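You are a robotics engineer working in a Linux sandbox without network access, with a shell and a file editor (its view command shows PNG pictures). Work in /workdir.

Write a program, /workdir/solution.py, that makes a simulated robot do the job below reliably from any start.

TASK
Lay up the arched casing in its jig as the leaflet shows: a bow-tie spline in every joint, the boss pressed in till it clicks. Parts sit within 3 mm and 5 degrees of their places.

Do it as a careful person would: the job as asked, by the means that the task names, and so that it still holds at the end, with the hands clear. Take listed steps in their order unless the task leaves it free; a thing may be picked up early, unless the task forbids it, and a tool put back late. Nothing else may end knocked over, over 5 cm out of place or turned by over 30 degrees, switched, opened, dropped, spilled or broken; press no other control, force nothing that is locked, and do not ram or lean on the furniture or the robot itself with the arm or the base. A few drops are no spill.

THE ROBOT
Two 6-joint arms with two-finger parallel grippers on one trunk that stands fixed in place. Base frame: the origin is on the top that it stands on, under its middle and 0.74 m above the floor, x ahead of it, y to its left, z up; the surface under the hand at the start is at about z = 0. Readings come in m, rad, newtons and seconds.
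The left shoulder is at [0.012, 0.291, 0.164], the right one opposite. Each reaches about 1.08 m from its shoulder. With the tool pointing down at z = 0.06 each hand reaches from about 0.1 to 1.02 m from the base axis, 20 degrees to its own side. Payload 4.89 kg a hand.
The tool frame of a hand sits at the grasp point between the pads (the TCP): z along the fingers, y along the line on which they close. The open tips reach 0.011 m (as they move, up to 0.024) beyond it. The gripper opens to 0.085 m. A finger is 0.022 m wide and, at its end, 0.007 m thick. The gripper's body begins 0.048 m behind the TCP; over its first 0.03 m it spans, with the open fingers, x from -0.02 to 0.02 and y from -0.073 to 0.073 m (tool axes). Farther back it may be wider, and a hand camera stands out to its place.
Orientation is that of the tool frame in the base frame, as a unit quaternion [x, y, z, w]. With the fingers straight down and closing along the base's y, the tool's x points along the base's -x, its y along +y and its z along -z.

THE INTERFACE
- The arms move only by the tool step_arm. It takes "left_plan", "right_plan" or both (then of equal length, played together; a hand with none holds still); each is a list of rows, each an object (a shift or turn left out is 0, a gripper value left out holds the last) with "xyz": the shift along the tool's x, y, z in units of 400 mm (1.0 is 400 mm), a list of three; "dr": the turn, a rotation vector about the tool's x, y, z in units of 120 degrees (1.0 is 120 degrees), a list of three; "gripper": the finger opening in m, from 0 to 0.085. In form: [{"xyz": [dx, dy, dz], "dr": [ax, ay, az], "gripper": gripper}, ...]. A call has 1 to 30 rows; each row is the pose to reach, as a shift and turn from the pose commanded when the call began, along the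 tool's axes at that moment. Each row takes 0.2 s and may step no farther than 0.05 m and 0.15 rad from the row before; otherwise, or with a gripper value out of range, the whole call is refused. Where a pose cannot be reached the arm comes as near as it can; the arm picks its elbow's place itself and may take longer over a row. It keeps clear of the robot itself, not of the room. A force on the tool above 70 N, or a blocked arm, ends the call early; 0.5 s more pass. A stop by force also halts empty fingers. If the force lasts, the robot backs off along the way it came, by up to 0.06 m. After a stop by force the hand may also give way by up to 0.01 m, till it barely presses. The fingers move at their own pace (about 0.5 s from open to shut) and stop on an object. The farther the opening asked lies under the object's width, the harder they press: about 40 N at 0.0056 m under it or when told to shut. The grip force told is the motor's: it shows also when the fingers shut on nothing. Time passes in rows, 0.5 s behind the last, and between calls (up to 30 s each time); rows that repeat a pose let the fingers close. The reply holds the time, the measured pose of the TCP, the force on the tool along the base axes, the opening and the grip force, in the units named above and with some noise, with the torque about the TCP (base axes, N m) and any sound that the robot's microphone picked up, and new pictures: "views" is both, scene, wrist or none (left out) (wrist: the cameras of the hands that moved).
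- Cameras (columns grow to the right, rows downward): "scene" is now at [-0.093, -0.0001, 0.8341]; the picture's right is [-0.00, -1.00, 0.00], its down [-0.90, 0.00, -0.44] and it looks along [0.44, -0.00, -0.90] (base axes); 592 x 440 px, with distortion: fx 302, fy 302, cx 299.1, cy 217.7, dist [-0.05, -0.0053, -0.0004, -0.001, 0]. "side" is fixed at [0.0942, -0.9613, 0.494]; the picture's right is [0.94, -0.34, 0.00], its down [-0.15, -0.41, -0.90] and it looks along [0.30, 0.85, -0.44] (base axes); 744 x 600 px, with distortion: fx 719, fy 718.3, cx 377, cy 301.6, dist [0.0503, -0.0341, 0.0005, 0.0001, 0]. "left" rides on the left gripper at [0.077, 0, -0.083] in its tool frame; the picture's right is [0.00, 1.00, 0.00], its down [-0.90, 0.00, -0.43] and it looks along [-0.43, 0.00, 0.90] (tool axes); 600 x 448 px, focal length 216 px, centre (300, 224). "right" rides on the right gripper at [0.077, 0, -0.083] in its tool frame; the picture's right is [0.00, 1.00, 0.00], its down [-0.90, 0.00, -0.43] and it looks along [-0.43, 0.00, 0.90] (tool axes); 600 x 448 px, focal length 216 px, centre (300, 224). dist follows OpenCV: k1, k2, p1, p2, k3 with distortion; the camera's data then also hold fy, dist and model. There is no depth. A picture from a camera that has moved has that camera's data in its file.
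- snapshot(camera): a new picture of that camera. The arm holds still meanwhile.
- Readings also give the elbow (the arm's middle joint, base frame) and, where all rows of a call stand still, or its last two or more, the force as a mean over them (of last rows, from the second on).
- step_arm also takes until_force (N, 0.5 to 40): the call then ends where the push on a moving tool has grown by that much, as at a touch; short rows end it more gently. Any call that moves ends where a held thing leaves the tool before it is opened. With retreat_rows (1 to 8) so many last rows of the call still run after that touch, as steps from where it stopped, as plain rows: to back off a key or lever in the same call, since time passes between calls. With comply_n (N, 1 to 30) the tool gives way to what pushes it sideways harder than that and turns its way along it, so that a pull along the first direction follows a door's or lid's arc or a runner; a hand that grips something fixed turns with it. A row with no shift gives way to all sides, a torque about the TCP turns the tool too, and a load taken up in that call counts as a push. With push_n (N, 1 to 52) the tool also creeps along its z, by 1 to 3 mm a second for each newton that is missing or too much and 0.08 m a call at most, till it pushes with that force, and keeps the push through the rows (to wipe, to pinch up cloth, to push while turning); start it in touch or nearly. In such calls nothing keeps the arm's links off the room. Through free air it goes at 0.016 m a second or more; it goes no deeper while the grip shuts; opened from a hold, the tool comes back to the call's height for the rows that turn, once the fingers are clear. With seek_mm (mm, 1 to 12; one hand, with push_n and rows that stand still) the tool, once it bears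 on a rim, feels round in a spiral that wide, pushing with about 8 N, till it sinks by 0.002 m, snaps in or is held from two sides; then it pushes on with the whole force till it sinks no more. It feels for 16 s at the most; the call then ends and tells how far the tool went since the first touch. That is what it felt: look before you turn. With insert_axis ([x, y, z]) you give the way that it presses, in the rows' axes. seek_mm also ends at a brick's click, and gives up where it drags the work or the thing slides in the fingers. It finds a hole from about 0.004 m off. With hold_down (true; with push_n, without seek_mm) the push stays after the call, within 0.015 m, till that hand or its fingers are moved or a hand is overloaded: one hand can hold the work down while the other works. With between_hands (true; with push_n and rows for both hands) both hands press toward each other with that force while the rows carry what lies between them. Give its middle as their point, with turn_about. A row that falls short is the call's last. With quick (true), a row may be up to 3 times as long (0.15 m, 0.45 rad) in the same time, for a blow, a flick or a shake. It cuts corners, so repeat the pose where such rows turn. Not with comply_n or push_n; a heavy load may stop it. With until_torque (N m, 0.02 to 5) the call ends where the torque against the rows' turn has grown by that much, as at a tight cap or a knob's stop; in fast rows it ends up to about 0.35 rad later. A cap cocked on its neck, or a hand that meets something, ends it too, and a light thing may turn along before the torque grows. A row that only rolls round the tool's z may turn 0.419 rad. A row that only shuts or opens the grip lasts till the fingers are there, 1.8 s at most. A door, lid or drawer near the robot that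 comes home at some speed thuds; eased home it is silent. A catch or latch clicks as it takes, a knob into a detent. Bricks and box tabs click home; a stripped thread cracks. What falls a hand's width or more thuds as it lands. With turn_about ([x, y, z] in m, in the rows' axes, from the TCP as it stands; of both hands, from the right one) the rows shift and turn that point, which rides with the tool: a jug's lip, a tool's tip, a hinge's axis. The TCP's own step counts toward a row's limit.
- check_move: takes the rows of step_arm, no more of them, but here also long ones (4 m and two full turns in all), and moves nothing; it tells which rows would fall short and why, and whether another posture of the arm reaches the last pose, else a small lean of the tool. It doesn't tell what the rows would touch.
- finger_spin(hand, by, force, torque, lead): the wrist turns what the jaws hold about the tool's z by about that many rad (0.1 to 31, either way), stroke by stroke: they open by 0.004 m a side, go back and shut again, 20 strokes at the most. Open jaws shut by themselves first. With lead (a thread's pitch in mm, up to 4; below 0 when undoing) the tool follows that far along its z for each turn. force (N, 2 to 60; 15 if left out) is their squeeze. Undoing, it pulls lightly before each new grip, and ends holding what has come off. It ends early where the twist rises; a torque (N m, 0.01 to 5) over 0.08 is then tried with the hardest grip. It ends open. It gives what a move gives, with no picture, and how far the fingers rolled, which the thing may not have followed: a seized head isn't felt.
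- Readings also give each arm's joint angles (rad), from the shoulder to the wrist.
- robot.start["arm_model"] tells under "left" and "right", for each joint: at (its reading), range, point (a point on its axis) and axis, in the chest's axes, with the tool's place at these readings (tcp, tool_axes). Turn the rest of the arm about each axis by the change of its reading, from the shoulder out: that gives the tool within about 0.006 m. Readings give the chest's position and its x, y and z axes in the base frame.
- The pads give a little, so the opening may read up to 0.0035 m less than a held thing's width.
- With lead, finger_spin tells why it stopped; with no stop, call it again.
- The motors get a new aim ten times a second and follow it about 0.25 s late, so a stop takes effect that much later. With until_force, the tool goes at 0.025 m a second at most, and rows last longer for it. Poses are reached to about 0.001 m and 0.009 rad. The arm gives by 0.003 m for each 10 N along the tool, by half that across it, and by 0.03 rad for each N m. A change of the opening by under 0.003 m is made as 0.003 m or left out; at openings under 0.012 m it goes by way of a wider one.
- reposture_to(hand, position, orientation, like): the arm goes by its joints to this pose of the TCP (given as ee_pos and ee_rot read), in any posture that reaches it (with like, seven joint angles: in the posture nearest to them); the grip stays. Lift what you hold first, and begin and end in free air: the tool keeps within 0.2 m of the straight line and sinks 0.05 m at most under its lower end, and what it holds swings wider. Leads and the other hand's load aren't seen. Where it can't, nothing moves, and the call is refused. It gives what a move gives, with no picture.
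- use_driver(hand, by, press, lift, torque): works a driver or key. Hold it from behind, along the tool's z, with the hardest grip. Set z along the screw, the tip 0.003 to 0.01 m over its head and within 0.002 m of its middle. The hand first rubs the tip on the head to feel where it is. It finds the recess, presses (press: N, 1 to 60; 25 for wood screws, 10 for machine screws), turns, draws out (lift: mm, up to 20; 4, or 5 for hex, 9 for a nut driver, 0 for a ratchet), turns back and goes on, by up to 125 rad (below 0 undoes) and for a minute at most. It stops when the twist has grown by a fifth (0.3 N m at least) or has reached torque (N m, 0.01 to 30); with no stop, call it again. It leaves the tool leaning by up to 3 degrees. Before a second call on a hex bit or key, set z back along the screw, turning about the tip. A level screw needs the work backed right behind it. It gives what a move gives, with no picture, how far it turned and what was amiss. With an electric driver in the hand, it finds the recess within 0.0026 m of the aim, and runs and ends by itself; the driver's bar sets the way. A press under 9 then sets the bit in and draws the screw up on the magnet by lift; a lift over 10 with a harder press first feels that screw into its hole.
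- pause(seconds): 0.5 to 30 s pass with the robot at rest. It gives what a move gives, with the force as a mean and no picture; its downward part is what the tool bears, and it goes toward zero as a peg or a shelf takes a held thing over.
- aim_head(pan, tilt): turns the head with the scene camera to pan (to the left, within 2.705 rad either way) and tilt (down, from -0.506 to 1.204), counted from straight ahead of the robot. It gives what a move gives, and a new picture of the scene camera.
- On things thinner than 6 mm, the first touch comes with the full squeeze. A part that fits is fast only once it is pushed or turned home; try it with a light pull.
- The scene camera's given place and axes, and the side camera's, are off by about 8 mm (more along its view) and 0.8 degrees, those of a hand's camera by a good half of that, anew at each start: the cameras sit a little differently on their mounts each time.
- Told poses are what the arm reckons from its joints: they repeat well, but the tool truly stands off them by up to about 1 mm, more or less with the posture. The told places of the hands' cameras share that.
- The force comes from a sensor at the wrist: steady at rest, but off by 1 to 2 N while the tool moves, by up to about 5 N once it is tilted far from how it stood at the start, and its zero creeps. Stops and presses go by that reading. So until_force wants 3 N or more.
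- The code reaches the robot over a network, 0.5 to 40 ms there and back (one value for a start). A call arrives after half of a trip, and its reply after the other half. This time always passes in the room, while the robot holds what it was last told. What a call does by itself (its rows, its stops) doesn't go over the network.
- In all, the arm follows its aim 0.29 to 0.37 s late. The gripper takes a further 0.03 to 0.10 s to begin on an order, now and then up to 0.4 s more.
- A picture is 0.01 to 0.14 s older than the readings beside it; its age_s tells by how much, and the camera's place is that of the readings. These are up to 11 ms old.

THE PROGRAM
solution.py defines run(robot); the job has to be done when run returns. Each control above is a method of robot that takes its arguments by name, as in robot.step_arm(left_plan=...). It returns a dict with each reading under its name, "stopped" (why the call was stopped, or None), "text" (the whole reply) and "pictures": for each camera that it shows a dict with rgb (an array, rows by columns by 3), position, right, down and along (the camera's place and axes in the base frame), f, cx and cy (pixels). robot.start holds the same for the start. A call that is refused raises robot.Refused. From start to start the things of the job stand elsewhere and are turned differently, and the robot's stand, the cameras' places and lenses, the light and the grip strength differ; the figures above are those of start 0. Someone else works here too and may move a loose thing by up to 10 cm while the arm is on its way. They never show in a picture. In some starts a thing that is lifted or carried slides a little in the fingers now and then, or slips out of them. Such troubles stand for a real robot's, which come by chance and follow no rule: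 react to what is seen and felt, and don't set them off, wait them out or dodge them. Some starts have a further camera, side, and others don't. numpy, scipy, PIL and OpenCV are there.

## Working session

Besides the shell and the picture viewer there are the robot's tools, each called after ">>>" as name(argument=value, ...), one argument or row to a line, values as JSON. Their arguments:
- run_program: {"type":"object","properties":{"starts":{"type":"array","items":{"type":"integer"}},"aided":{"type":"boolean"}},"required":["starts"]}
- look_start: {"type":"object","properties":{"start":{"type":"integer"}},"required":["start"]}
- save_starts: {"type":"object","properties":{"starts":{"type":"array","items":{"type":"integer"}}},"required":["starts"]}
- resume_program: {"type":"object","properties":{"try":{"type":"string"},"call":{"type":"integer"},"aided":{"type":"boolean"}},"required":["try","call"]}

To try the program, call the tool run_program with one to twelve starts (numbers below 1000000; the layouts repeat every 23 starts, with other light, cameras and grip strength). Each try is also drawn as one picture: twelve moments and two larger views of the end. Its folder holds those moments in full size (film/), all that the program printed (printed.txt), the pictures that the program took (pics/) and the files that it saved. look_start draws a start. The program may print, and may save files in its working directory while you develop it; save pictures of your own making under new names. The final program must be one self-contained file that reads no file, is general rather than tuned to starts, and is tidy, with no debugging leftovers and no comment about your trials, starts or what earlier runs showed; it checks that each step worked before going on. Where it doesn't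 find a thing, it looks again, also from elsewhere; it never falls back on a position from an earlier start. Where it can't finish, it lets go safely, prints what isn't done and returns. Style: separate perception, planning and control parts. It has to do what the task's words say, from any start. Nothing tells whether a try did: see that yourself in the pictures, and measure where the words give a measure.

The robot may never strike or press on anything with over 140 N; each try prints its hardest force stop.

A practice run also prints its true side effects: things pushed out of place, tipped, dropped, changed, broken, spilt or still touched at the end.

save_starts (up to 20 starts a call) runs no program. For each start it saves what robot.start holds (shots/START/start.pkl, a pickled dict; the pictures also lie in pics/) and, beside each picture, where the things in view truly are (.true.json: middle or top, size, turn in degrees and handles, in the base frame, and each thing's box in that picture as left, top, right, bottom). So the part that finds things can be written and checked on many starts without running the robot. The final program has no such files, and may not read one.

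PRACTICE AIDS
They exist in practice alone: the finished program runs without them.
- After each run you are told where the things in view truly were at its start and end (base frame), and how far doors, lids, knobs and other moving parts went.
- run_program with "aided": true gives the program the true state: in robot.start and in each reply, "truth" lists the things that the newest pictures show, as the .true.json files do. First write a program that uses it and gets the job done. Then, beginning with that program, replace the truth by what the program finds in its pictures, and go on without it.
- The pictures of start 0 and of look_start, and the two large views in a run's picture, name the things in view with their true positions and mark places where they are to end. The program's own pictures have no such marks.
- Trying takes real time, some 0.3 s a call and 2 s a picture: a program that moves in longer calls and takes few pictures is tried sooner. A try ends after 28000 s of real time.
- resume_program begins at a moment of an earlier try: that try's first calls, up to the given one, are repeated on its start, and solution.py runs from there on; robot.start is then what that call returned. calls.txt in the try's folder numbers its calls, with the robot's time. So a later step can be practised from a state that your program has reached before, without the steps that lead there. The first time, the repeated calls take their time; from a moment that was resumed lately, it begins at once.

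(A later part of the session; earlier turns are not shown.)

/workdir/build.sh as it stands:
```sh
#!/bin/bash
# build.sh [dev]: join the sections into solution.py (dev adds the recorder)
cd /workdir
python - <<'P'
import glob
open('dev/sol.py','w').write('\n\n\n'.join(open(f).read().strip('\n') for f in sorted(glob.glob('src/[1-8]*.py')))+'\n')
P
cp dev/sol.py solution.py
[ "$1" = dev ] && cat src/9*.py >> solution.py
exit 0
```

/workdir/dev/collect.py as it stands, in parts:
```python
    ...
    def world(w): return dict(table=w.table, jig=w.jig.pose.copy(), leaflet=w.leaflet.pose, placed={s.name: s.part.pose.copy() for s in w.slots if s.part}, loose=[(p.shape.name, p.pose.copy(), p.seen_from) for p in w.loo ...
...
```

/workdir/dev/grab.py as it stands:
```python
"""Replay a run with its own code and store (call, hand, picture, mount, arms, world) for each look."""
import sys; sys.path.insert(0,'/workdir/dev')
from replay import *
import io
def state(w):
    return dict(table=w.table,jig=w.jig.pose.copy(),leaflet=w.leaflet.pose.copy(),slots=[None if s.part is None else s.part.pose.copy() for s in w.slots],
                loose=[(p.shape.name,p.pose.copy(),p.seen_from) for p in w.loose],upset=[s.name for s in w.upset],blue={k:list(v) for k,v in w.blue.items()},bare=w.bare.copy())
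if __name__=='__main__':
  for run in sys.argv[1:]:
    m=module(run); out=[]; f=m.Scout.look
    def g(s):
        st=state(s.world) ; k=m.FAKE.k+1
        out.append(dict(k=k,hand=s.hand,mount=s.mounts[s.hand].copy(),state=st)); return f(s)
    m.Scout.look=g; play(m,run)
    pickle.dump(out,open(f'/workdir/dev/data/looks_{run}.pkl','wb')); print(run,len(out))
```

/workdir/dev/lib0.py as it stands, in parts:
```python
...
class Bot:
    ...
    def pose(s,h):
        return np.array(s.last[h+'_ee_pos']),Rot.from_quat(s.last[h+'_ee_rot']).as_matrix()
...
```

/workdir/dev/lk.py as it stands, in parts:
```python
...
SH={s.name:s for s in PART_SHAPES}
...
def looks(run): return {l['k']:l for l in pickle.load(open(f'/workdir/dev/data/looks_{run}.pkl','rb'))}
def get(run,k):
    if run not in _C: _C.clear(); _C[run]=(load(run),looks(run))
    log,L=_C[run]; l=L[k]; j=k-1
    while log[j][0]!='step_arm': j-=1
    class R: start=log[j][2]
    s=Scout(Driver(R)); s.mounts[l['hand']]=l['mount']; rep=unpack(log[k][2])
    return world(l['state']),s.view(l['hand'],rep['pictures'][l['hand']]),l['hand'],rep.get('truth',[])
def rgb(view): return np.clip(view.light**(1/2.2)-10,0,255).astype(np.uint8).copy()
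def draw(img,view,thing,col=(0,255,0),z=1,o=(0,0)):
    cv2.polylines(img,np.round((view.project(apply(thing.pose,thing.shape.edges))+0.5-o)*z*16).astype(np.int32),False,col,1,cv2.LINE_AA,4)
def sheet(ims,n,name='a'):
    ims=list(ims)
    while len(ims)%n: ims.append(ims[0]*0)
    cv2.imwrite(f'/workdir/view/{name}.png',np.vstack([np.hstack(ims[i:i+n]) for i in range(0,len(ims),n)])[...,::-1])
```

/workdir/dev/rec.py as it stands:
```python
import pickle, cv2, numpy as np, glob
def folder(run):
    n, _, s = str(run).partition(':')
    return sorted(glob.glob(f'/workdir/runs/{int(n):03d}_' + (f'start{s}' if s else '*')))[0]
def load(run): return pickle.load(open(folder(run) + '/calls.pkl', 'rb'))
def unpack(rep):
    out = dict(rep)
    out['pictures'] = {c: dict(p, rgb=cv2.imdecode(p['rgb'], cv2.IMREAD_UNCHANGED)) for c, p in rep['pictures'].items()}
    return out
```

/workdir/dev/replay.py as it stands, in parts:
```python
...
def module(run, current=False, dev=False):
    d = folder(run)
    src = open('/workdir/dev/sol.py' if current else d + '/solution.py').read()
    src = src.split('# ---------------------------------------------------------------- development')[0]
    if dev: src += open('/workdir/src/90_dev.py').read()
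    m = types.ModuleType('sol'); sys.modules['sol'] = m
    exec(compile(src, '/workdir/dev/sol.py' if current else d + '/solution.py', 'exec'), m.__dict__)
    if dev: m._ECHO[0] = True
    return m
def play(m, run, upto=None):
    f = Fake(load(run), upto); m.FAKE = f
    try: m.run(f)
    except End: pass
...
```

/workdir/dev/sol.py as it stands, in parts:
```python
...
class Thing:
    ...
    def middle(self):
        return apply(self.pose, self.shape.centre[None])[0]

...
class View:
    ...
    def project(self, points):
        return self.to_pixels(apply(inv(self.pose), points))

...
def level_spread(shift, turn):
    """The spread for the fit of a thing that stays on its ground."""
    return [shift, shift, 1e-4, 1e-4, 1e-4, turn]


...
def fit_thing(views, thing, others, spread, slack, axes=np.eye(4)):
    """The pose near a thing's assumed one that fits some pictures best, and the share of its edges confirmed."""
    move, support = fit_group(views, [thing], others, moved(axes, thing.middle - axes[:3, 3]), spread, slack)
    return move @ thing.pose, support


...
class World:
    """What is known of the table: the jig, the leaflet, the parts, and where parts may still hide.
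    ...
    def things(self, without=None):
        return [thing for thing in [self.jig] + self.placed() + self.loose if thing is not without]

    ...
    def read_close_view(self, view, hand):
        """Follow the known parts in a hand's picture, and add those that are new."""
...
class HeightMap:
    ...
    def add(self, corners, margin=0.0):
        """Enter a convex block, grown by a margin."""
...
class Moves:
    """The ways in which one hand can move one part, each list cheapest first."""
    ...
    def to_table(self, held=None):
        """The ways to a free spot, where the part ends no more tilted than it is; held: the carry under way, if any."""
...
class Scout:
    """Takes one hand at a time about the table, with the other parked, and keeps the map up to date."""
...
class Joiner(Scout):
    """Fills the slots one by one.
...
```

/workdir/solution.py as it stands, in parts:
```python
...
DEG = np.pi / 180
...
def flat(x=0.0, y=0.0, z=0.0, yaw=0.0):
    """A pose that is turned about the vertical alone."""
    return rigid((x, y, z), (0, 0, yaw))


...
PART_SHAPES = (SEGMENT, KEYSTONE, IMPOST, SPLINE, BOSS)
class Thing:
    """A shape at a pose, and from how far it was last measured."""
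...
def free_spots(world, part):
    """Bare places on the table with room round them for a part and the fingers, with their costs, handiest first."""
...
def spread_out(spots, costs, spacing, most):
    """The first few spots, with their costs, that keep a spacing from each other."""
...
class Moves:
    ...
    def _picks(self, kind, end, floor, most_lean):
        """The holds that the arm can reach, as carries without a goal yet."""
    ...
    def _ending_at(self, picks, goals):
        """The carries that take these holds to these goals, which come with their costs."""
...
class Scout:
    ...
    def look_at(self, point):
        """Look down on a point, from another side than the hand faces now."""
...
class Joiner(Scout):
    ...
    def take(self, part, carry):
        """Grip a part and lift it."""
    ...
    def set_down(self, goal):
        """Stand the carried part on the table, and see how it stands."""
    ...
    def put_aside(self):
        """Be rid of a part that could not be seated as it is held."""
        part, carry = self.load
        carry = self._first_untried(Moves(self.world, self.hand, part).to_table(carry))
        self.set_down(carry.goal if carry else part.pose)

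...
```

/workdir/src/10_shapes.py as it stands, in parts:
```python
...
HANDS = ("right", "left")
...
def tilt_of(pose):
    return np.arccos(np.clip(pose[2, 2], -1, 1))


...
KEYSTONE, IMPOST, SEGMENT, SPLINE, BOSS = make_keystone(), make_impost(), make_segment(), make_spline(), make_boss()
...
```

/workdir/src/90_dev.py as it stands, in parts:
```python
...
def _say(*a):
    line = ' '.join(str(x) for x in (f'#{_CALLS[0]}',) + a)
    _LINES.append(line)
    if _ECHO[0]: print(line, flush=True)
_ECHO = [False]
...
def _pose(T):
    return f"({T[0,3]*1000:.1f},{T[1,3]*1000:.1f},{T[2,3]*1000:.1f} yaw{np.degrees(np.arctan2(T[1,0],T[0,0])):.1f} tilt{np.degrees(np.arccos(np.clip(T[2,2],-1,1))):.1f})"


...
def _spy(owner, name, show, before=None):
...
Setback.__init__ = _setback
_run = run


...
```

```bash
cd /workdir/dev; cat t_upset3.py; python - <<'E'
import re
s=open('grab.py').read()
if 'UPTO' not in s:
    s=s.replace('play(m,run)','play(m,run,int(os.environ.get("UPTO",0)) or None)').replace('import io','import io, os'); open('grab.py','w').write(s)
E
UPTO=215 python grab.py 16:59; cat > t_edge.py <<'E'
from lk import *
import time
prev=[]
for k in [k for k in looks('16:59') if 158<k<190]:
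    w,v,h,t=get('16:59',k); w.earlier=prev[-3:]; t0=time.time(); w.read_close_view(v,h); prev.append(v)
    print(k,round(time.time()-t0,1),[((p.middle*1000).round(),round(np.degrees(tilt_of(p.pose))),p.pose[2,:3].round(2)) for p in w.loose if p.shape is SEGMENT])
    if k==162: keep=w
w=keep; p=[p for p in w.loose if p.shape is SEGMENT and not p.upright][0]
for h in HANDS:
    t0=time.time(); cs=Moves(w,h,p).to_table()
    print(h,round(time.time()-t0,1),len(cs),[(round(c.cost,1),c.width,round(np.degrees(tilt_of(c.goal))),(c.goal[:3,3]*1000).round(),(c.hold[:3,3]*1000).round()) for c in cs[:2]])
E
python t_edge.py
```

```text
from lk import *
import sys
for run in sys.argv[1:]:
    out=[]; earlier=[]
    for k in looks(run):
        w,v,h,t=get(run,k); w.earlier=earlier
        if not any(p.shape is IMPOST for p in w.loose) and IMPOST not in w.lacking(): break
        w.upset.add(IMPOST)
        w.loose=[p for p in w.loose if p.propped or p.shape is not IMPOST]; old=list(w.loose)
        w.read_close_view(v,h); earlier=w.earlier
        for p in w.loose:
            if p.propped or not t or p in old or p.shape is not IMPOST: continue
            tr=min(t,key=lambda x:norm(p.middle-x['centre']))
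            ok=abs(np.degrees(tilt_of(p.pose))-tr['tilt'])<20
            out.append(f"{'' if ok else 'BAD#%d:'%k}{np.degrees(tilt_of(p.pose)):.0f}/{tr['tilt']}@{p.seen_from:.2f}")
    print(run,' '.join(out),flush=True)
replay ends at 216
16:59 34
160 0.8 [(array([205., 371.,  11.]), 0, array([-0., -0.,  1.])), (array([425., 167.,  11.]), 0, array([-0.,  0.,  1.])), (array([418., 307.,  30.]), 90, array([ 0.06, -1.  ,  0.  ]))]
162 0.8 [(array([205., 371.,  11.]), 0, array([-0., -0.,  1.])), (array([424., 167.,  11.]), 0, array([-0., -0.,  1.])), (array([418., 307.,  30.]), 90, array([-0.06, -1.  , -0.  ]))]
169 0.8 [(array([205., 371.,  11.]), 0, array([-0., -0.,  1.])), (array([424., 167.,  11.]), 0, array([-0., -0.,  1.])), (array([418., 307.,  30.]), 90, array([ 0.06, -1.  ,  0.  ]))]
172 0.1 [(array([205., 371.,  11.]), 0, array([-0., -0.,  1.])), (array([424., 167.,  11.]), 0, array([-0., -0.,  1.]))]
175 0.4 [(array([205., 371.,  11.]), 0, array([-0., -0.,  1.])), (array([424., 167.,  11.]), 0, array([-0., -0.,  1.]))]
177 0.0 [(array([205., 371.,  11.]), 0, array([-0., -0.,  1.])), (array([424., 167.,  11.]), 0, array([-0., -0.,  1.]))]
181 0.8 [(array([205., 371.,  11.]), 0, array([-0., -0.,  1.])), (array([424., 167.,  11.]), 0, array([-0., -0.,  1.])), (array([419., 307.,  30.]), 90, array([-0.06, -1.  , -0.  ]))]
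183 0.1 [(array([205., 371.,  11.]), 0, array([-0., -0.,  1.])), (array([424., 167.,  11.]), 0, array([-0., -0.,  1.]))]
185 0.1 [(array([205., 371.,  11.]), 0, array([-0., -0.,  1.])), (array([424., 167.,  11.]), 0, array([-0., -0.,  1.]))]
187 0.0 [(array([205., 371.,  11.]), 0, array([-0., -0.,  1.])), (array([424., 167.,  11.]), 0, array([-0., -0.,  1.]))]
189 0.0 [(array([205., 371.,  11.]), 0, array([-0., -0.,  1.])), (array([424., 167.,  11.]), 0, array([-0., -0.,  1.]))]
right 1.1 1446 [(np.float64(19.1), 0.022, 50, array([396., 320.,  20.]), array([ -3., -14.,  11.])), (np.float64(19.1), 0.022, 50, array([396., 320.,  20.]), array([ -3., -14.,  11.]))]
left 2.2 3970 [(np.float64(17.5), 0.022, 50, array([395., 326.,  20.]), array([ -1., -14.,  11.])), (np.float64(17.5), 0.022, 50, array([395., 326.,  20.]), array([ -1., -14.,  11.]))]
```

```bash
cd /workdir/dev; sed -e 's/IMPOST/S/g' -e 's/^import sys/import sys; S=SH[sys.argv.pop(1)]/' t_upset3.py > t_upset4.py; (python t_upset4.py keystone 12:12 12:14 12:16 12:19 13:0 13:3 13:7 13:12 13:16 13:20 15:30 15:31 15:33 > /tmp/k.txt 2>&1 &); timeout 550 python t_upset4.py segment 12:12 12:14 12:16 12:19 13:0 13:3 13:7 13:12 13:16 13:20 15:30 15:31 15:33 | sed 's/ 0\/0@[0-9.]*/./g'; sed 's/ 0\/0@[0-9.]*/./g' /tmp/k.txt
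```

```text
12:12........
12:14.........
12:16..
12:19............
13:0..........
13:3.........
13:7.............
13:12...................... BAD#271:180/0@0.20............. BAD#467:180/0@0.17 BAD#470:180/0@0.17...... BAD#537:180/0@0.17... BAD#565:180/0@0.17. BAD#579:180/0@0.17 BAD#582:180/0@0.17.
13:16.........
13:20.....
15:30................ BAD#215:180/0@0.17......... BAD#286:180/0@0.17........... BAD#372:180/0@0.17....
15:31........
15:33.......
12:12.
12:14..
12:16...
12:19..
13:0..
13:3..
13:7..
13:12.
13:16..
13:20....
15:30.
15:31..
15:33..
```

```bash
cd /workdir/dev; cat > t_see.py <<'E'
from lk import *
import sol
S=SH[sys.argv[1]]; show=[]
for a in sys.argv[2:]:
    run,k=a.split('#'); ks=list(looks(run)); i=ks.index(int(k))
    earlier=[get(run,j)[1] for j in ks[max(0,i-3):i]]
    w,v,h,t=get(run,int(k)); w.earlier=earlier; w.upset.add(S); w.loose=[p for p in w.loose if p.propped or p.shape is not S]
    rec=[]; f=World._borne_out; u=sol.unlikeliness
    def g(s,p): r=f(s,p); rec.append((p,r)); return r
    World._borne_out=g; w.read_close_view(v,h); World._borne_out=f
    for p in w.loose:
        if p.shape is S and not p.upright:
            for q,r in rec:
                if norm(q.middle-p.middle)<0.03: print(a,q.shape.name,round(np.degrees(tilt_of(q.pose))),'support',round(fit_thing([v],q,w.things(p),level_spread(.001,.05),.003)[1],2),'earlier',round(r,2))
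            c=np.clip(v.project(p.middle[None])[0].astype(int),100,v.size-100); im=cv2.resize(rgb(v)[c[1]-100:c[1]+100,c[0]-100:c[0]+100],(300,300)); show.append(im.copy()); draw(im,v,p,z=1.5,o=c-100); show.append(im)
sheet(show,4)
E
python t_see.py segment '13:12#271' '13:12#467' '15:30#215' '15:30#286'
```

```text
13:12#271 segment 0 support 0.83 earlier 2.73
13:12#271 segment 180 support 0.99 earlier 2.87
13:12#467 segment 0 support 0.88 earlier 0.62
13:12#467 segment 180 support 0.9 earlier 0.94
15:30#215 segment 0 support 0.89 earlier 0.68
15:30#215 segment 180 support 0.9 earlier 0.88
15:30#286 segment 0 support 0.88 earlier 0.63
15:30#286 segment 180 support 0.87 earlier 0.86
```

View /workdir/view/a.png

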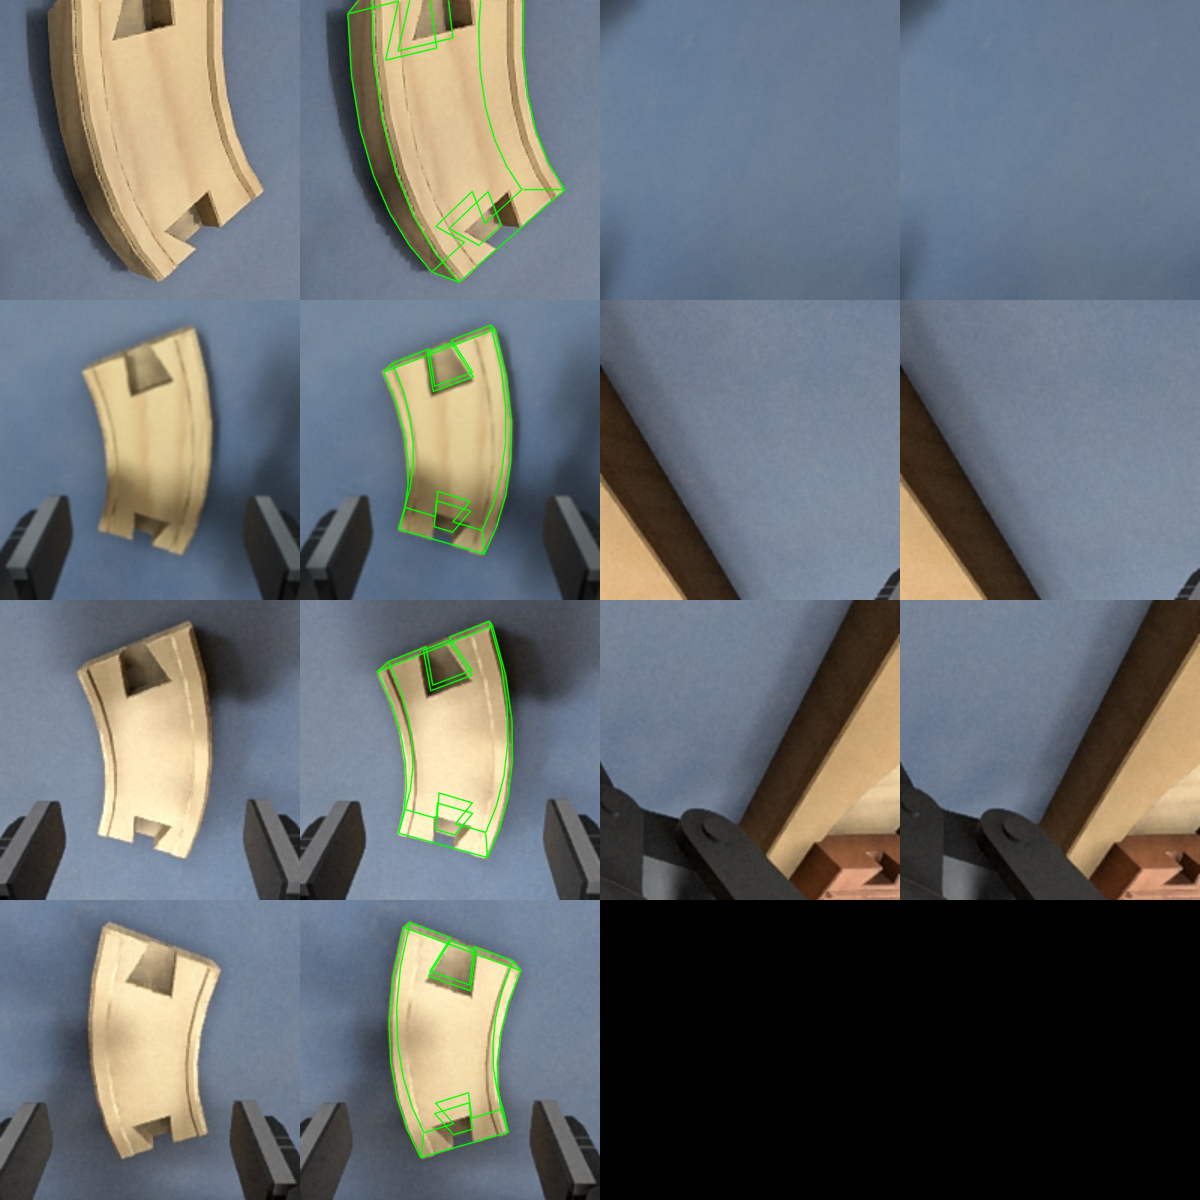

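```bash
cd /workdir; python - <<'E'
s=open('src/90_dev.py').read()
s=s.replace("_run = run\n", '''_ARRANGE = []


def _arrange(j):
    """Put parts into odd rests, to practise the way back."""
    for name, chain in _ARRANGE:
        shape = next(s for s in PART_SHAPES if s.name == name); at = None
        for index in chain:
            rest = shape.rests[index]; options = []
            parts = [p for p in j.world.loose if p.shape is shape and (p.upright if at is None else norm((p.middle - at)[:2]) < 0.04)]
            for part in parts:
                spots = spread_out(*free_spots(j.world, part), 0.05, 14)
                goals = [(flat(*spot, turn) @ rest, cost) for spot, cost in spots for turn in np.arange(12) * np.pi / 6]
                for hand in HANDS:
                    m = Moves(j.world, hand, part)
                    options += [(c.cost + (hand != j.hand), part, c) for c in (m._ending_at(m._picks('shift', rest, 0.003, 62 * DEG)[:8], goals)[:1] if goals else [])]
            if not options: _say('ARRANGE no way', name, index); break
            _, part, carry = min(options, key=lambda o: o[0]); _say('ARRANGE', name, index, _pose(part.pose), carry.hand, carry.width, '->', _pose(carry.goal))
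            try:
                j.take(part, carry); j.set_down(carry.goal); at = Thing(shape, carry.goal).middle
                j.look_at(at)
                _say('ARRANGED', [_pose(p.pose) for p in j.world.loose if norm((p.middle - at)[:2]) < 0.04])
            except Setback:
                if j.load: j.put_aside()
                break
_spy(Scout, 'survey', lambda r, j: _arrange(j))
_run = run
''')
open('src/90_dev.py','w').write(s)
E
cat > arr.sh <<'E'
#!/bin/bash
cd /workdir; ./build.sh dev; python - "$1" <<'P'
import sys
s=open('solution.py').read(); open('solution.py','w').write(s.replace('_ARRANGE = []','_ARRANGE = '+sys.argv[1]))
P
grep -n "^_ARRANGE" solution.py; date
E
chmod +x arr.sh; ./arr.sh "[('segment',[2,6]),('segment',[3,1]),('segment',[2,4]),('keystone',[1,5]),('impost',[1,5]),('segment',[3])]"
```

```text
2202:_ARRANGE = [('segment',[2,6]),('segment',[3,1]),('segment',[2,4]),('keystone',[1,5]),('impost',[1,5]),('segment',[3])]
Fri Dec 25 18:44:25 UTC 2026
```

>>> run_program(
  starts=[0,3,5,8],
  aided=true,
)

```text
start 0: the program ran to its end; ended at 1678 s after 761 calls; force stops 0; side effects: none; picture: runs/017_start0/film.png
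truly, at the start (base frame, m): tapered keystone middle [0.394, -0.335, 0.015], turned -139.0 degrees; reeded impost block middle [0.351, -0.441, 0.011], turned 156.0 degrees; reeded impost block middle [0.162, -0.324, 0.011], turned 111.0 degrees; curved casing segment middle [0.345, 0.271, 0.011], turned 92.0 degrees; curved casing segment middle [0.471, 0.465, 0.011], turned -11.0 degrees; curved casing segment middle [0.471, 0.294, 0.011], turned 173.0 degrees; curved casing segment middle [0.192, 0.336, 0.011], turned -93.0 degrees; bow-tie spline middle [0.143, -0.251, 0.012], turned 169.0 degrees; bow-tie spline middle [0.272, -0.307, 0.012], turned -74.0 degrees; bow-tie spline middle [0.476, -0.314, 0.012], turned -161.0 degrees; bow-tie spline middle [0.212, -0.44, 0.012], turned -169.0 degrees; bow-tie spline middle [0.45, -0.45, 0.012], turned 144.0 degrees; bow-tie spline middle [0.522, -0.493, 0.012], turned 175.0 degrees; round walnut boss middle [0.404, -0.53, 0.01], turned 137.0 degrees; leaflet middle [0.632, -0.045, 0.133], turned -89.0 degrees
truly, at the end (base frame, m): tapered keystone middle [0.421, -0.03, 0.033], turned -90.0 degrees; reeded impost block middle [0.232, -0.184, 0.029], turned -90.0 degrees; reeded impost block middle [0.231, 0.124, 0.029], turned -90.0 degrees; curved casing segment middle [0.307, 0.111, 0.029], turned -20.0 degrees; curved casing segment middle [0.387, 0.044, 0.029], turned -61.0 degrees; curved casing segment middle [0.308, -0.171, 0.029], turned -160.0 degrees; curved casing segment middle [0.387, -0.104, 0.029], turned -119.0 degrees; bow-tie spline middle [0.408, -0.054, 0.042], turned -9.0 degrees; bow-tie spline middle [0.356, -0.147, 0.042], turned 130.0 degrees; bow-tie spline middle [0.256, -0.184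, 0.042], turned 89.0 degrees; bow-tie spline middle [0.255, 0.124, 0.042], turned -90.0 degrees; bow-tie spline middle [0.355, 0.087, 0.042], turned 49.0 degrees; bow-tie spline middle [0.408, -0.005, 0.042], turned 9.0 degrees; round walnut boss middle [0.444, -0.03, 0.05], turned 78.0 degrees
The casing is laid up, and the boss is home.
761 calls 1469 s real 275 s cpu #66 the fingers did not shut on the part; #571 no segment was found

start 3: the program ran to its end; ended at 2510 s after 944 calls; force stops 0; side effects: none; picture: runs/017_start3/film.png
truly, at the start (base frame, m): tapered keystone middle [0.223, -0.397, 0.015], turned -180.0 degrees; reeded impost block middle [0.41, -0.287, 0.011], turned -70.0 degrees; reeded impost block middle [0.55, -0.247, 0.011], turned 107.0 degrees; curved casing segment middle [0.256, 0.36, 0.011], turned -5.0 degrees; curved casing segment middle [0.207, 0.486, 0.011], turned 71.0 degrees; curved casing segment middle [0.392, 0.355, 0.011], turned -90.0 degrees; curved casing segment middle [0.539, 0.481, 0.011], turned 133.0 degrees; bow-tie spline middle [0.15, 0.052, 0.012], turned -173.0 degrees; bow-tie spline middle [0.072, -0.125, 0.012], turned 138.0 degrees; bow-tie spline middle [0.144, -0.202, 0.012], turned 61.0 degrees; bow-tie spline middle [0.22, -0.327, 0.012], turned 93.0 degrees; bow-tie spline middle [0.445, -0.41, 0.012], turned -29.0 degrees; bow-tie spline middle [0.349, -0.188, 0.012], turned 27.0 degrees; round walnut boss middle [0.31, -0.271, 0.01], turned -114.0 degrees; leaflet middle [0.632, 0.121, 0.133], turned -89.0 degrees
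truly, at the end (base frame, m): tapered keystone middle [0.422, 0.071, 0.033], turned -90.0 degrees; reeded impost block middle [0.232, 0.224, 0.029], turned -90.0 degrees; reeded impost block middle [0.232, -0.084, 0.029], turned -90.0 degrees; curved casing segment middle [0.387, -0.004, 0.029], turned -119.0 degrees; curved casing segment middle [0.308, 0.21, 0.029], turned -20.0 degrees; curved casing segment middle [0.308, -0.071, 0.029], turned -160.0 degrees; curved casing segment middle [0.387, 0.144, 0.029], turned -61.0 degrees; bow-tie spline middle [0.256, -0.084, 0.042], turned 90.0 degrees; bow-tie spline middle [0.256, 0.223, 0.042], turned 90.0 degrees; bow-tie spline middle [0.408, 0.046, 0.042], turned -9.0 degrees; bow-tie spline middle [0.356, 0.187, 0.042], turned 50.0 degrees; bow-tie spline middle [0.408, 0.095, 0.042], turned 9.0 degrees; bow-tie spline middle [0.356, -0.048, 0.042], turned -49.0 degrees; round walnut boss middle [0.445, 0.071, 0.05], turned -143.0 degrees
The casing is laid up, and the boss is home.
944 calls 2053 s real 459 s cpu #66 the fingers did not shut on the part; #347 no segment was found; #425 no segment was found; #503 no segment was found; #573 no segment was found; #646 no segment was found; #707 no segment was found

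start 5: the program ran to its end; ended at 1485 s after 725 calls; force stops 0; side effects: none; picture: runs/017_start5/film.png
truly, at the start (base frame, m): tapered keystone middle [0.474, -0.372, 0.015], turned 31.0 degrees; reeded impost block middle [0.12, -0.287, 0.011], turned -153.0 degrees; reeded impost block middle [0.211, -0.477, 0.011], turned -1.0 degrees; curved casing segment middle [0.333, 0.236, 0.011], turned -56.0 degrees; curved casing segment middle [0.19, 0.384, 0.011], turned -87.0 degrees; curved casing segment middle [0.561, 0.283, 0.011], turned 22.0 degrees; curved casing segment middle [0.393, 0.46, 0.011], turned -172.0 degrees; bow-tie spline middle [0.316, -0.27, 0.012], turned -50.0 degrees; bow-tie spline middle [0.216, -0.563, 0.012], turned 159.0 degrees; bow-tie spline middle [0.254, -0.282, 0.012], turned -17.0 degrees; bow-tie spline middle [0.357, -0.373, 0.012], turned 170.0 degrees; bow-tie spline middle [0.101, -0.13, 0.012], turned -144.0 degrees; bow-tie spline middle [0.486, -0.276, 0.012], turned 79.0 degrees; round walnut boss middle [0.442, -0.579, 0.01], turned -66.0 degrees; leaflet middle [0.62, -0.027, 0.133], turned -89.0 degrees; glued panel middle [0.4, -0.88, 0.07], turned 0.0 degrees
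truly, at the end (base frame, m): tapered keystone middle [0.422, -0.031, 0.033], turned -90.0 degrees; reeded impost block middle [0.232, -0.184, 0.029], turned -90.0 degrees; reeded impost block middle [0.232, 0.124, 0.029], turned -90.0 degrees; curved casing segment middle [0.308, 0.111, 0.029], turned -20.0 degrees; curved casing segment middle [0.308, -0.171, 0.029], turned -160.0 degrees; curved casing segment middle [0.387, 0.043, 0.029], turned -61.0 degrees; curved casing segment middle [0.387, -0.104, 0.029], turned -119.0 degrees; bow-tie spline middle [0.356, 0.087, 0.042], turned -131.0 degrees; bow-tie spline middle [0.408, -0.005, 0.042], turned 9.0 degrees; bow-tie spline middle [0.356, -0.148, 0.042], turned 130.0 degrees; bow-tie spline middle [0.408, -0.055, 0.042], turned -10.0 degrees; bow-tie spline middle [0.256, 0.123, 0.042], turned -90.0 degrees; bow-tie spline middle [0.256, -0.184, 0.042], turned -90.0 degrees; round walnut boss middle [0.445, -0.031, 0.05], turned -111.0 degrees
The casing is laid up, and the boss is home.
725 calls 1356 s real 273 s cpu #103 a part is not where it was; #113 the fingers did not shut on the part; #376 a part is not where it was; #393 a part is not where it was; #398 a part is not where it was; #403 a part is not where it was; #530 a part is not where it was

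start 8: the program ran to its end; ended at 1677 s after 819 calls; force stops 0; side effects: none; picture: runs/017_start8/film.png
truly, at the start (base frame, m): tapered keystone middle [0.365, -0.347, 0.015], turned -1.0 degrees; reeded impost block middle [0.272, -0.331, 0.011], turned -179.0 degrees; reeded impost block middle [0.473, -0.356, 0.011], turned -97.0 degrees; curved casing segment middle [0.1, 0.293, 0.011], turned 164.0 degrees; curved casing segment middle [0.422, 0.336, 0.011], turned -100.0 degrees; curved casing segment middle [0.533, 0.313, 0.011], turned 97.0 degrees; curved casing segment middle [0.415, 0.49, 0.011], turned -1.0 degrees; bow-tie spline middle [0.201, -0.417, 0.012], turned -129.0 degrees; bow-tie spline middle [0.457, -0.203, 0.012], turned 98.0 degrees; bow-tie spline middle [0.525, -0.285, 0.012], turned 115.0 degrees; bow-tie spline middle [0.129, -0.072, 0.012], turned -92.0 degrees; bow-tie spline middle [0.35, -0.491, 0.012], turned 137.0 degrees; bow-tie spline middle [0.117, -0.213, 0.012], turned 53.0 degrees; round walnut boss middle [0.414, -0.428, 0.01], turned 106.0 degrees; leaflet middle [0.604, 0.005, 0.133], turned -88.0 degrees
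truly, at the end (base frame, m): tapered keystone middle [0.422, 0.02, 0.033], turned -90.0 degrees; reeded impost block middle [0.233, -0.134, 0.029], turned -90.0 degrees; reeded impost block middle [0.232, 0.174, 0.029], turned -90.0 degrees; curved casing segment middle [0.308, -0.121, 0.029], turned -160.0 degrees; curved casing segment middle [0.308, 0.161, 0.029], turned -20.0 degrees; curved casing segment middle [0.387, -0.053, 0.029], turned -119.0 degrees; curved casing segment middle [0.387, 0.094, 0.029], turned -60.0 degrees; bow-tie spline middle [0.408, 0.045, 0.042], turned 9.0 degrees; bow-tie spline middle [0.356, 0.138, 0.042], turned 49.0 degrees; bow-tie spline middle [0.408, -0.004, 0.042], turned -10.0 degrees; bow-tie spline middle [0.257, -0.134, 0.042], turned 90.0 degrees; bow-tie spline middle [0.256, 0.174, 0.042], turned 90.0 degrees; bow-tie spline middle [0.356, -0.097, 0.042], turned -49.0 degrees; round walnut boss middle [0.445, 0.02, 0.05], turned -5.0 degrees
The casing is laid up, and the boss is home.
819 calls 1492 s real 274 s cpu #136 the fingers did not shut on the part; #213 a part is not where it was; #222 the fingers did not shut on the part; #231 the fingers did not shut on the part; #313 a part is not where it was; #412 a part is not where it was; #416 a part is not where it was; #472 a part is not where it was; #536 no segment was found; #631 a part is not where it was
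```

```bash
cd /workdir/runs; for s in 0 3 5 8; do echo "--- $s"; grep -E "ARRANGE|SHIFT|SETBACK|DRAG" 017_start$s/log.txt | sed -E 's/\.[0-9]([,) ])/\1/g' | cut -c1-140; done
```

```text
--- 0
#37 ARRANGE segment 2 (470,289,-0 yaw173 tilt0) left 0.0525 -> (531,280,53 yaw159 tilt90)
#57 ARRANGED []
#57 ARRANGE no way segment 6
#57 ARRANGE segment 3 (472,468,0 yaw-11 tilt0) left 0.0525 -> (452,450,53 yaw-39 tilt90)
#66 SETBACK the fingers did not shut on the part
#66 ARRANGE segment 2 (340,270,-0 yaw92 tilt0) left 0.0525 -> (356,291,53 yaw99 tilt90)
#82 ARRANGED []
#82 ARRANGE no way segment 4
#82 ARRANGE keystone 1 (393,-334,-0 yaw-139 tilt0) right 0.058 -> (588,-355,39 yaw0 tilt90)
#102 ARRANGED ['(587,-355,39 yaw1 tilt90)']
#102 ARRANGE no way keystone 5
#102 ARRANGE impost 1 (351,-441,-0 yaw156 tilt0) right 0.06 -> (372,-370,24 yaw30 tilt90)
#120 ARRANGED ['(383,-389,24 yaw30 tilt90)']
#120 ARRANGE impost 5 (383,-389,24 yaw30 tilt90) right 0.06 -> (378,-350,22 yaw30 tilt180)
#136 ARRANGED ['(378,-350,-0 yaw29 tilt0)']
#136 ARRANGE segment 3 (509,378,-0 yaw-3 tilt0) left 0.0525 -> (487,427,53 yaw-69 tilt90)
#156 ARRANGED []
#225 SHIFT keystone (587,-355,39 yaw1 tilt90) right w0.058 cost 7 lean 45 -> (618,-370,0 yaw61 tilt0)
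#409 SHIFT segment (363,290,53 yaw109 tilt90) left w0.022 cost 18 lean 45 -> (367,326,26 yaw109 tilt50)
#571 SETBACK no segment was found
#579 SHIFT segment (483,421,53 yaw-78 tilt90) left w0.022 cost 18 lean 45 -> (488,452,26 yaw-78 tilt50)
--- 3
#36 ARRANGE segment 2 (397,355,-0 yaw-90 tilt0) left 0.0525 -> (420,386,53 yaw129 tilt90)
#56 ARRANGED []
#56 ARRANGE no way segment 6
#56 ARRANGE segment 3 (535,479,-0 yaw133 tilt0) left 0.0525 -> (570,517,53 yaw-69 tilt90)
#66 SETBACK the fingers did not shut on the part
#66 ARRANGE no way segment 2
#66 ARRANGE no way keystone 1
#66 ARRANGE impost 1 (551,-248,-0 yaw106 tilt0) left 0.06 -> (562,-209,24 yaw-90 tilt90)
#85 ARRANGED ['(541,-210,24 yaw-90 tilt90)']
#85 ARRANGE impost 5 (541,-210,24 yaw-90 tilt90) left 0.06 -> (521,-219,22 yaw30 tilt180)
#104 ARRANGED ['(521,-219,-0 yaw30 tilt0)']
#104 ARRANGE segment 3 (549,398,-0 yaw127 tilt0) left 0.0525 -> (570,457,53 yaw-69 tilt90)
#123 ARRANGED []
#347 SETBACK no segment was found
#425 SETBACK no segment was found
#503 SETBACK no segment was found
#573 SETBACK no segment was found
#646 SETBACK no segment was found
#707 SETBACK no segment was found
#763 SHIFT segment (567,452,53 yaw-79 tilt90) left w0.022 cost 18 lean 45 -> (539,477,26 yaw-49 tilt50)
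--- 5
#42 ARRANGE segment 2 (394,456,-0 yaw-171 tilt0) left 0.0525 -> (384,431,53 yaw99 tilt90)
#62 ARRANGED []
#62 ARRANGE no way segment 6
#62 ARRANGE segment 3 (559,286,0 yaw22 tilt0) left 0.0525 -> (545,316,53 yaw-69 tilt90)
#79 ARRANGED ['(539,311,53 yaw-81 tilt90)']
#79 ARRANGE segment 1 (539,311,53 yaw-81 tilt90) left 0.022 -> (500,338,33 yaw30 tilt90)
#96 ARRANGED ['(511,319,33 yaw-150 tilt90)']
#96 ARRANGE segment 2 (335,238,-0 yaw-55 tilt0) right 0.0525 -> (343,298,53 yaw-20 tilt90)
#103 SETBACK a part is not where it was
#103 ARRANGE keystone 1 (474,-373,-0 yaw32 tilt0) right 0.058 -> (466,-395,39 yaw0 tilt90)
#113 SETBACK the fingers did not shut on the part
#113 ARRANGE no way impost 1
#113 ARRANGE segment 3 (335,238,-0 yaw-55 tilt0) right 0.0525 -> (345,296,53 yaw-69 tilt90)
#130 ARRANGED ['(318,288,53 yaw100 tilt90)']
#250 DRAG segment (194,383,-0 yaw-86 tilt0) right w0 cost 6 lean 11 -> (310,439,-0 yaw-86 tilt0)
#343 SHIFT segment (317,288,53 yaw101 tilt90) left w0.022 cost 18 lean 30 -> (361,290,40 yaw110 tilt50)
#372 SHIFT segment (500,338,33 yaw29 tilt90) left w0.022 cost 17 lean 0 -> (530,328,26 yaw29 tilt50)
#376 SETBACK a part is not where it was
#376 SHIFT segment (512,318,33 yaw-149 tilt90) left w0.022 cost 17 lean 10 -> (536,308,26 yaw-179 tilt50)
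#390 SHIFT segment (454,477,22 yaw173 tilt180) left w0.0525 cost 28 lean 45 -> (444,441,53 yaw-116 tilt90)
#393 SETBACK a part is not where it was
#395 SHIFT segment (454,476,22 yaw173 tilt180) left w0.0525 cost 29 lean 52 -> (444,431,53 yaw-116 tilt90)
#398 SETBACK a part is not where it was
#400 SHIFT segment (454,476,22 yaw173 tilt180) left w0.0525 cost 29 lean 38 -> (444,431,53 yaw-116 tilt90)
#403 SETBACK a part is not where it was
#405 SHIFT segment (454,476,22 yaw173 tilt180) left w0.0525 cost 29 lean 38 -> (444,431,53 yaw-116 tilt90)
#425 SHIFT segment (447,428,53 yaw-122 tilt90) left w0.022 cost 19 lean 45 -> (546,444,26 yaw117 tilt50)
#462 SHIFT segment (363,265,22 yaw-70 tilt180) left w0.0525 cost 29 lean 45 -> (361,309,53 yaw-169 tilt90)
#477 SHIFT segment (361,309,53 yaw-169 tilt90) left w0.022 cost 18 lean 45 -> (368,278,26 yaw-169 tilt50)
#511 SHIFT segment (536,295,22 yaw1 tilt180) left w0.0525 cost 29 lean 38 -> (495,326,53 yaw-68 tilt90)
#526 SHIFT segment (495,326,53 yaw-68 tilt90) left w0.022 cost 18 lean 45 -> (506,353,26 yaw-68 tilt50)
#530 SETBACK a part is not where it was
#534 SHIFT segment (498,329,53 yaw-60 tilt90) left w0.022 cost 18 lean 45 -> (455,324,26 yaw-60 tilt50)
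#656 SHIFT spline (215,-562,0 yaw159 tilt0) right w0.036 cost 2 lean 10 -> (356,-550,0 yaw159 tilt0)
--- 8
#51 ARRANGE segment 2 (426,335,-0 yaw-100 tilt0) left 0.0525 -> (377,343,53 yaw99 tilt90)
#71 ARRANGED []
#71 ARRANGE no way segment 6
#71 ARRANGE segment 3 (528,314,-0 yaw97 tilt0) left 0.0525 -> (577,338,53 yaw-69 tilt90)
#89 ARRANGED []
#89 ARRANGE no way segment 1
#89 ARRANGE segment 2 (99,289,-0 yaw164 tilt0) left 0.0525 -> (397,337,53 yaw129 tilt90)
#105 ARRANGED []
#105 ARRANGE no way segment 4
#105 ARRANGE keystone 1 (365,-347,-0 yaw-1 tilt0) left 0.058 -> (386,-291,39 yaw-150 tilt90)
#123 ARRANGED ['(385,-291,39 yaw-149 tilt90)']
#123 ARRANGE keystone 5 (385,-291,39 yaw-149 tilt90) right 0.058 -> (598,-375,28 yaw0 tilt170)
#136 SETBACK the fingers did not shut on the part
#136 ARRANGE impost 1 (472,-354,-0 yaw-96 tilt0) right 0.06 -> (518,-387,24 yaw0 tilt90)
#153 ARRANGED ['(517,-409,24 yaw0 tilt90)']
#153 ARRANGE impost 5 (517,-409,24 yaw0 tilt90) right 0.06 -> (528,-428,22 yaw120 tilt180)
#170 ARRANGED ['(529,-428,-0 yaw120 tilt0)']
#170 ARRANGE segment 3 (414,493,-0 yaw-1 tilt0) left 0.0525 -> (497,508,53 yaw-69 tilt90)
#189 ARRANGED []
#208 SHIFT keystone (385,-292,39 yaw-149 tilt90) right w0.058 cost 8 lean 45 -> (418,-288,0 yaw-149 tilt0)
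#213 SETBACK a part is not where it was
#213 SHIFT keystone (385,-292,39 yaw-149 tilt90) right w0.058 cost 9 lean 38 -> (418,-288,0 yaw-149 tilt0)
#222 SETBACK the fingers did not shut on the part
#222 SHIFT keystone (388,-291,39 yaw-149 tilt90) right w0.058 cost 10 lean 30 -> (418,-288,0 yaw-149 tilt0)
#231 SETBACK the fingers did not shut on the part
#231 SHIFT keystone (389,-291,39 yaw-149 tilt90) left w0.058 cost 10 lean 45 -> (358,-258,0 yaw90 tilt0)
#313 SETBACK a part is not where it was
#317 SHIFT segment (471,499,53 yaw100 tilt90) left w0.022 cost 18 lean 30 -> (513,493,40 yaw109 tilt50)
#356 SHIFT segment (572,329,53 yaw-78 tilt90) left w0.022 cost 19 lean 45 -> (626,342,26 yaw11 tilt50)
#392 SHIFT segment (452,363,22 yaw176 tilt180) left w0.0525 cost 29 lean 38 -> (397,353,53 yaw-114 tilt90)
#408 SHIFT segment (397,353,53 yaw-114 tilt90) left w0.022 cost 18 lean 45 -> (388,387,26 yaw-114 tilt50)
#412 SETBACK a part is not where it was
#412 SHIFT segment (397,353,53 yaw-114 tilt90) left w0.022 cost 18 lean 45 -> (388,387,26 yaw-114 tilt50)
#416 SETBACK a part is not where it was
#418 SHIFT segment (401,350,53 yaw-122 tilt90) left w0.022 cost 18 lean 45 -> (387,385,26 yaw-122 tilt50)
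#453 SHIFT segment (510,474,22 yaw-76 tilt180) left w0.0525 cost 29 lean 38 -> (493,440,53 yaw-176 tilt90)
#468 SHIFT segment (493,440,53 yaw-176 tilt90) left w0.022 cost 18 lean 45 -> (499,410,26 yaw-176 tilt50)
#472 SETBACK a part is not where it was
#536 SETBACK no segment was found
#599 SHIFT segment (490,457,53 yaw12 tilt90) left w0.022 cost 18 lean 45 -> (506,432,26 yaw12 tilt50)
#613 SHIFT segment (502,441,22 yaw-163 tilt180) left w0.0525 cost 29 lean 45 -> (580,373,53 yaw-64 tilt90)
#628 SHIFT segment (580,373,53 yaw-64 tilt90) left w0.022 cost 21 lean 0 -> (581,411,40 yaw-54 tilt50)
#631 SETBACK a part is not where it was
#633 SHIFT segment (586,375,53 yaw-72 tilt90) left w0.022 cost 21 lean 0 -> (602,360,40 yaw-62 tilt50)
#755 SHIFT spline (202,-417,0 yaw51 tilt0) right w0.036 cost 5 lean 38 -> (378,-338,0 yaw51 tilt0)
```

```bash
cd /workdir/dev; (python grab.py 17:0 17:3 > /tmp/g1.txt 2>&1 &); python - <<'E'
from rec import *
log=load('17:5')
for k in (79,96,130,376,390):
    for t in log[k][2].get('truth',[]):
        if t.get('tilt',0)>20: print(k,{a:b for a,b in t.items() if a not in('box',)})
for run,ks in (('17:5',(111,112)),('17:8',(134,135,220,221,229,230)),('17:0',(64,65))):
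    log=load(run)
    for k in range(min(ks)-3,max(ks)):
        n,kw,r=log[k]
        if n=='step_arm':
            h='left' if 'left_plan' in kw else 'right'
            if kw[h+'_plan'][0].get('gripper')==0: print(run,k,r[h+'_finger_gap'])
E
timeout 550 python grab.py 17:5 17:8; cat /tmp/g1.txt
```

```text
79 {'name': 'curved casing segment', 'centre': [0.529, 0.306, 0.052], 'size': [0.124, 0.06, 0.022], 'yaw': -80.0, 'tilt': 90, 'foot_top_z': [-0.017, 0.121]}
79 {'name': 'curved casing segment', 'centre': [0.403, 0.429, 0.052], 'size': [0.124, 0.06, 0.022], 'yaw': 108.0, 'tilt': 90, 'foot_top_z': [-0.017, 0.121]}
96 {'name': 'curved casing segment', 'centre': [0.506, 0.329, 0.03], 'size': [0.124, 0.06, 0.022], 'yaw': 30.0, 'tilt': 90, 'foot_top_z': [0.0, 0.06]}
96 {'name': 'curved casing segment', 'centre': [0.403, 0.429, 0.052], 'size': [0.124, 0.06, 0.022], 'yaw': 108.0, 'tilt': 90, 'foot_top_z': [-0.017, 0.121]}
130 {'name': 'curved casing segment', 'centre': [0.33, 0.287, 0.052], 'size': [0.124, 0.06, 0.022], 'yaw': -78.0, 'tilt': 90, 'foot_top_z': [-0.017, 0.121]}
130 {'name': 'curved casing segment', 'centre': [0.506, 0.329, 0.03], 'size': [0.124, 0.06, 0.022], 'yaw': 30.0, 'tilt': 90, 'foot_top_z': [0.0, 0.06]}
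130 {'name': 'curved casing segment', 'centre': [0.403, 0.429, 0.052], 'size': [0.124, 0.06, 0.022], 'yaw': 108.0, 'tilt': 90, 'foot_top_z': [-0.017, 0.121]}
376 {'name': 'curved casing segment', 'centre': [0.367, 0.268, 0.011], 'size': [0.124, 0.06, 0.022], 'yaw': -70.0, 'tilt': 180, 'foot_top_z': [0.0, 0.022]}
376 {'name': 'curved casing segment', 'centre': [0.506, 0.329, 0.03], 'size': [0.124, 0.06, 0.022], 'yaw': 30.0, 'tilt': 90, 'foot_top_z': [0.0, 0.06]}
376 {'name': 'curved casing segment', 'centre': [0.455, 0.473, 0.011], 'size': [0.124, 0.06, 0.022], 'yaw': 174.0, 'tilt': 180, 'foot_top_z': [0.0, 0.022]}
390 {'name': 'curved casing segment', 'centre': [0.367, 0.268, 0.011], 'size': [0.124, 0.06, 0.022], 'yaw': -70.0, 'tilt': 180, 'foot_top_z': [0.0, 0.022]}
390 {'name': 'curved casing segment', 'centre': [0.536, 0.301, 0.011], 'size': [0.124, 0.06, 0.022], 'yaw': 1.0, 'tilt': 180, 'foot_top_z': [0.0, 0.022]}
390 {'name': 'curved casing segment', 'centre': [0.455, 0.473, 0.011], 'size': [0.124, 0.06, 0.022], 'yaw': 174.0, 'tilt': 180, 'foot_top_z': [0.0, 0.022]}
17:5 110 0.0622
17:8 133 0.0636
17:8 142 0.0601
17:8 159 0.0601
17:8 179 0.0528
17:8 219 0.0632
17:8 228 0.064
17:0 63 0.0
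replay ends at 47
17:5 4
replay ends at 56
17:8 7
replay ends at 43
17:0 2
replay ends at 41
17:3 2
```

```bash
cd /workdir/dev; python - <<'E'
s=open('replay.py').read()
s=s.replace("    src = src.split(","    whole = '_ARRANGE = [(' in src\n    if not whole: src = src.split(").replace("    if dev: m._ECHO[0] = True","    if dev or whole: m._ECHO[0] = True\n    if whole and not dev: m._say = lambda *a: None")
s=s.replace("if dev: src +=","if dev and not whole: src +=")
open('replay.py','w').write(s)
s=open('grab.py').read()
s=s.replace("out.append(dict(k=k,","out.append(dict(goals=list(goals),k=k,").replace("    m.Scout.look=g;","    goals=[]; sd=m.Joiner.set_down\n    m.Joiner.set_down=lambda j,goal:(goals.append((j.load[0].shape.name,goal.copy())),sd(j,goal))[1]\n    m.Scout.look=g;")
open('grab.py','w').write(s)
E
(python grab.py 17:0 17:5 > /tmp/g1.txt 2>&1 &); timeout 570 python grab.py 17:8; cat /tmp/g1.txt; (python grab.py 17:3 > /tmp/g2.txt 2>&1 &)
```

```text
The casing is laid up, and the boss is home.
17:8 132
```

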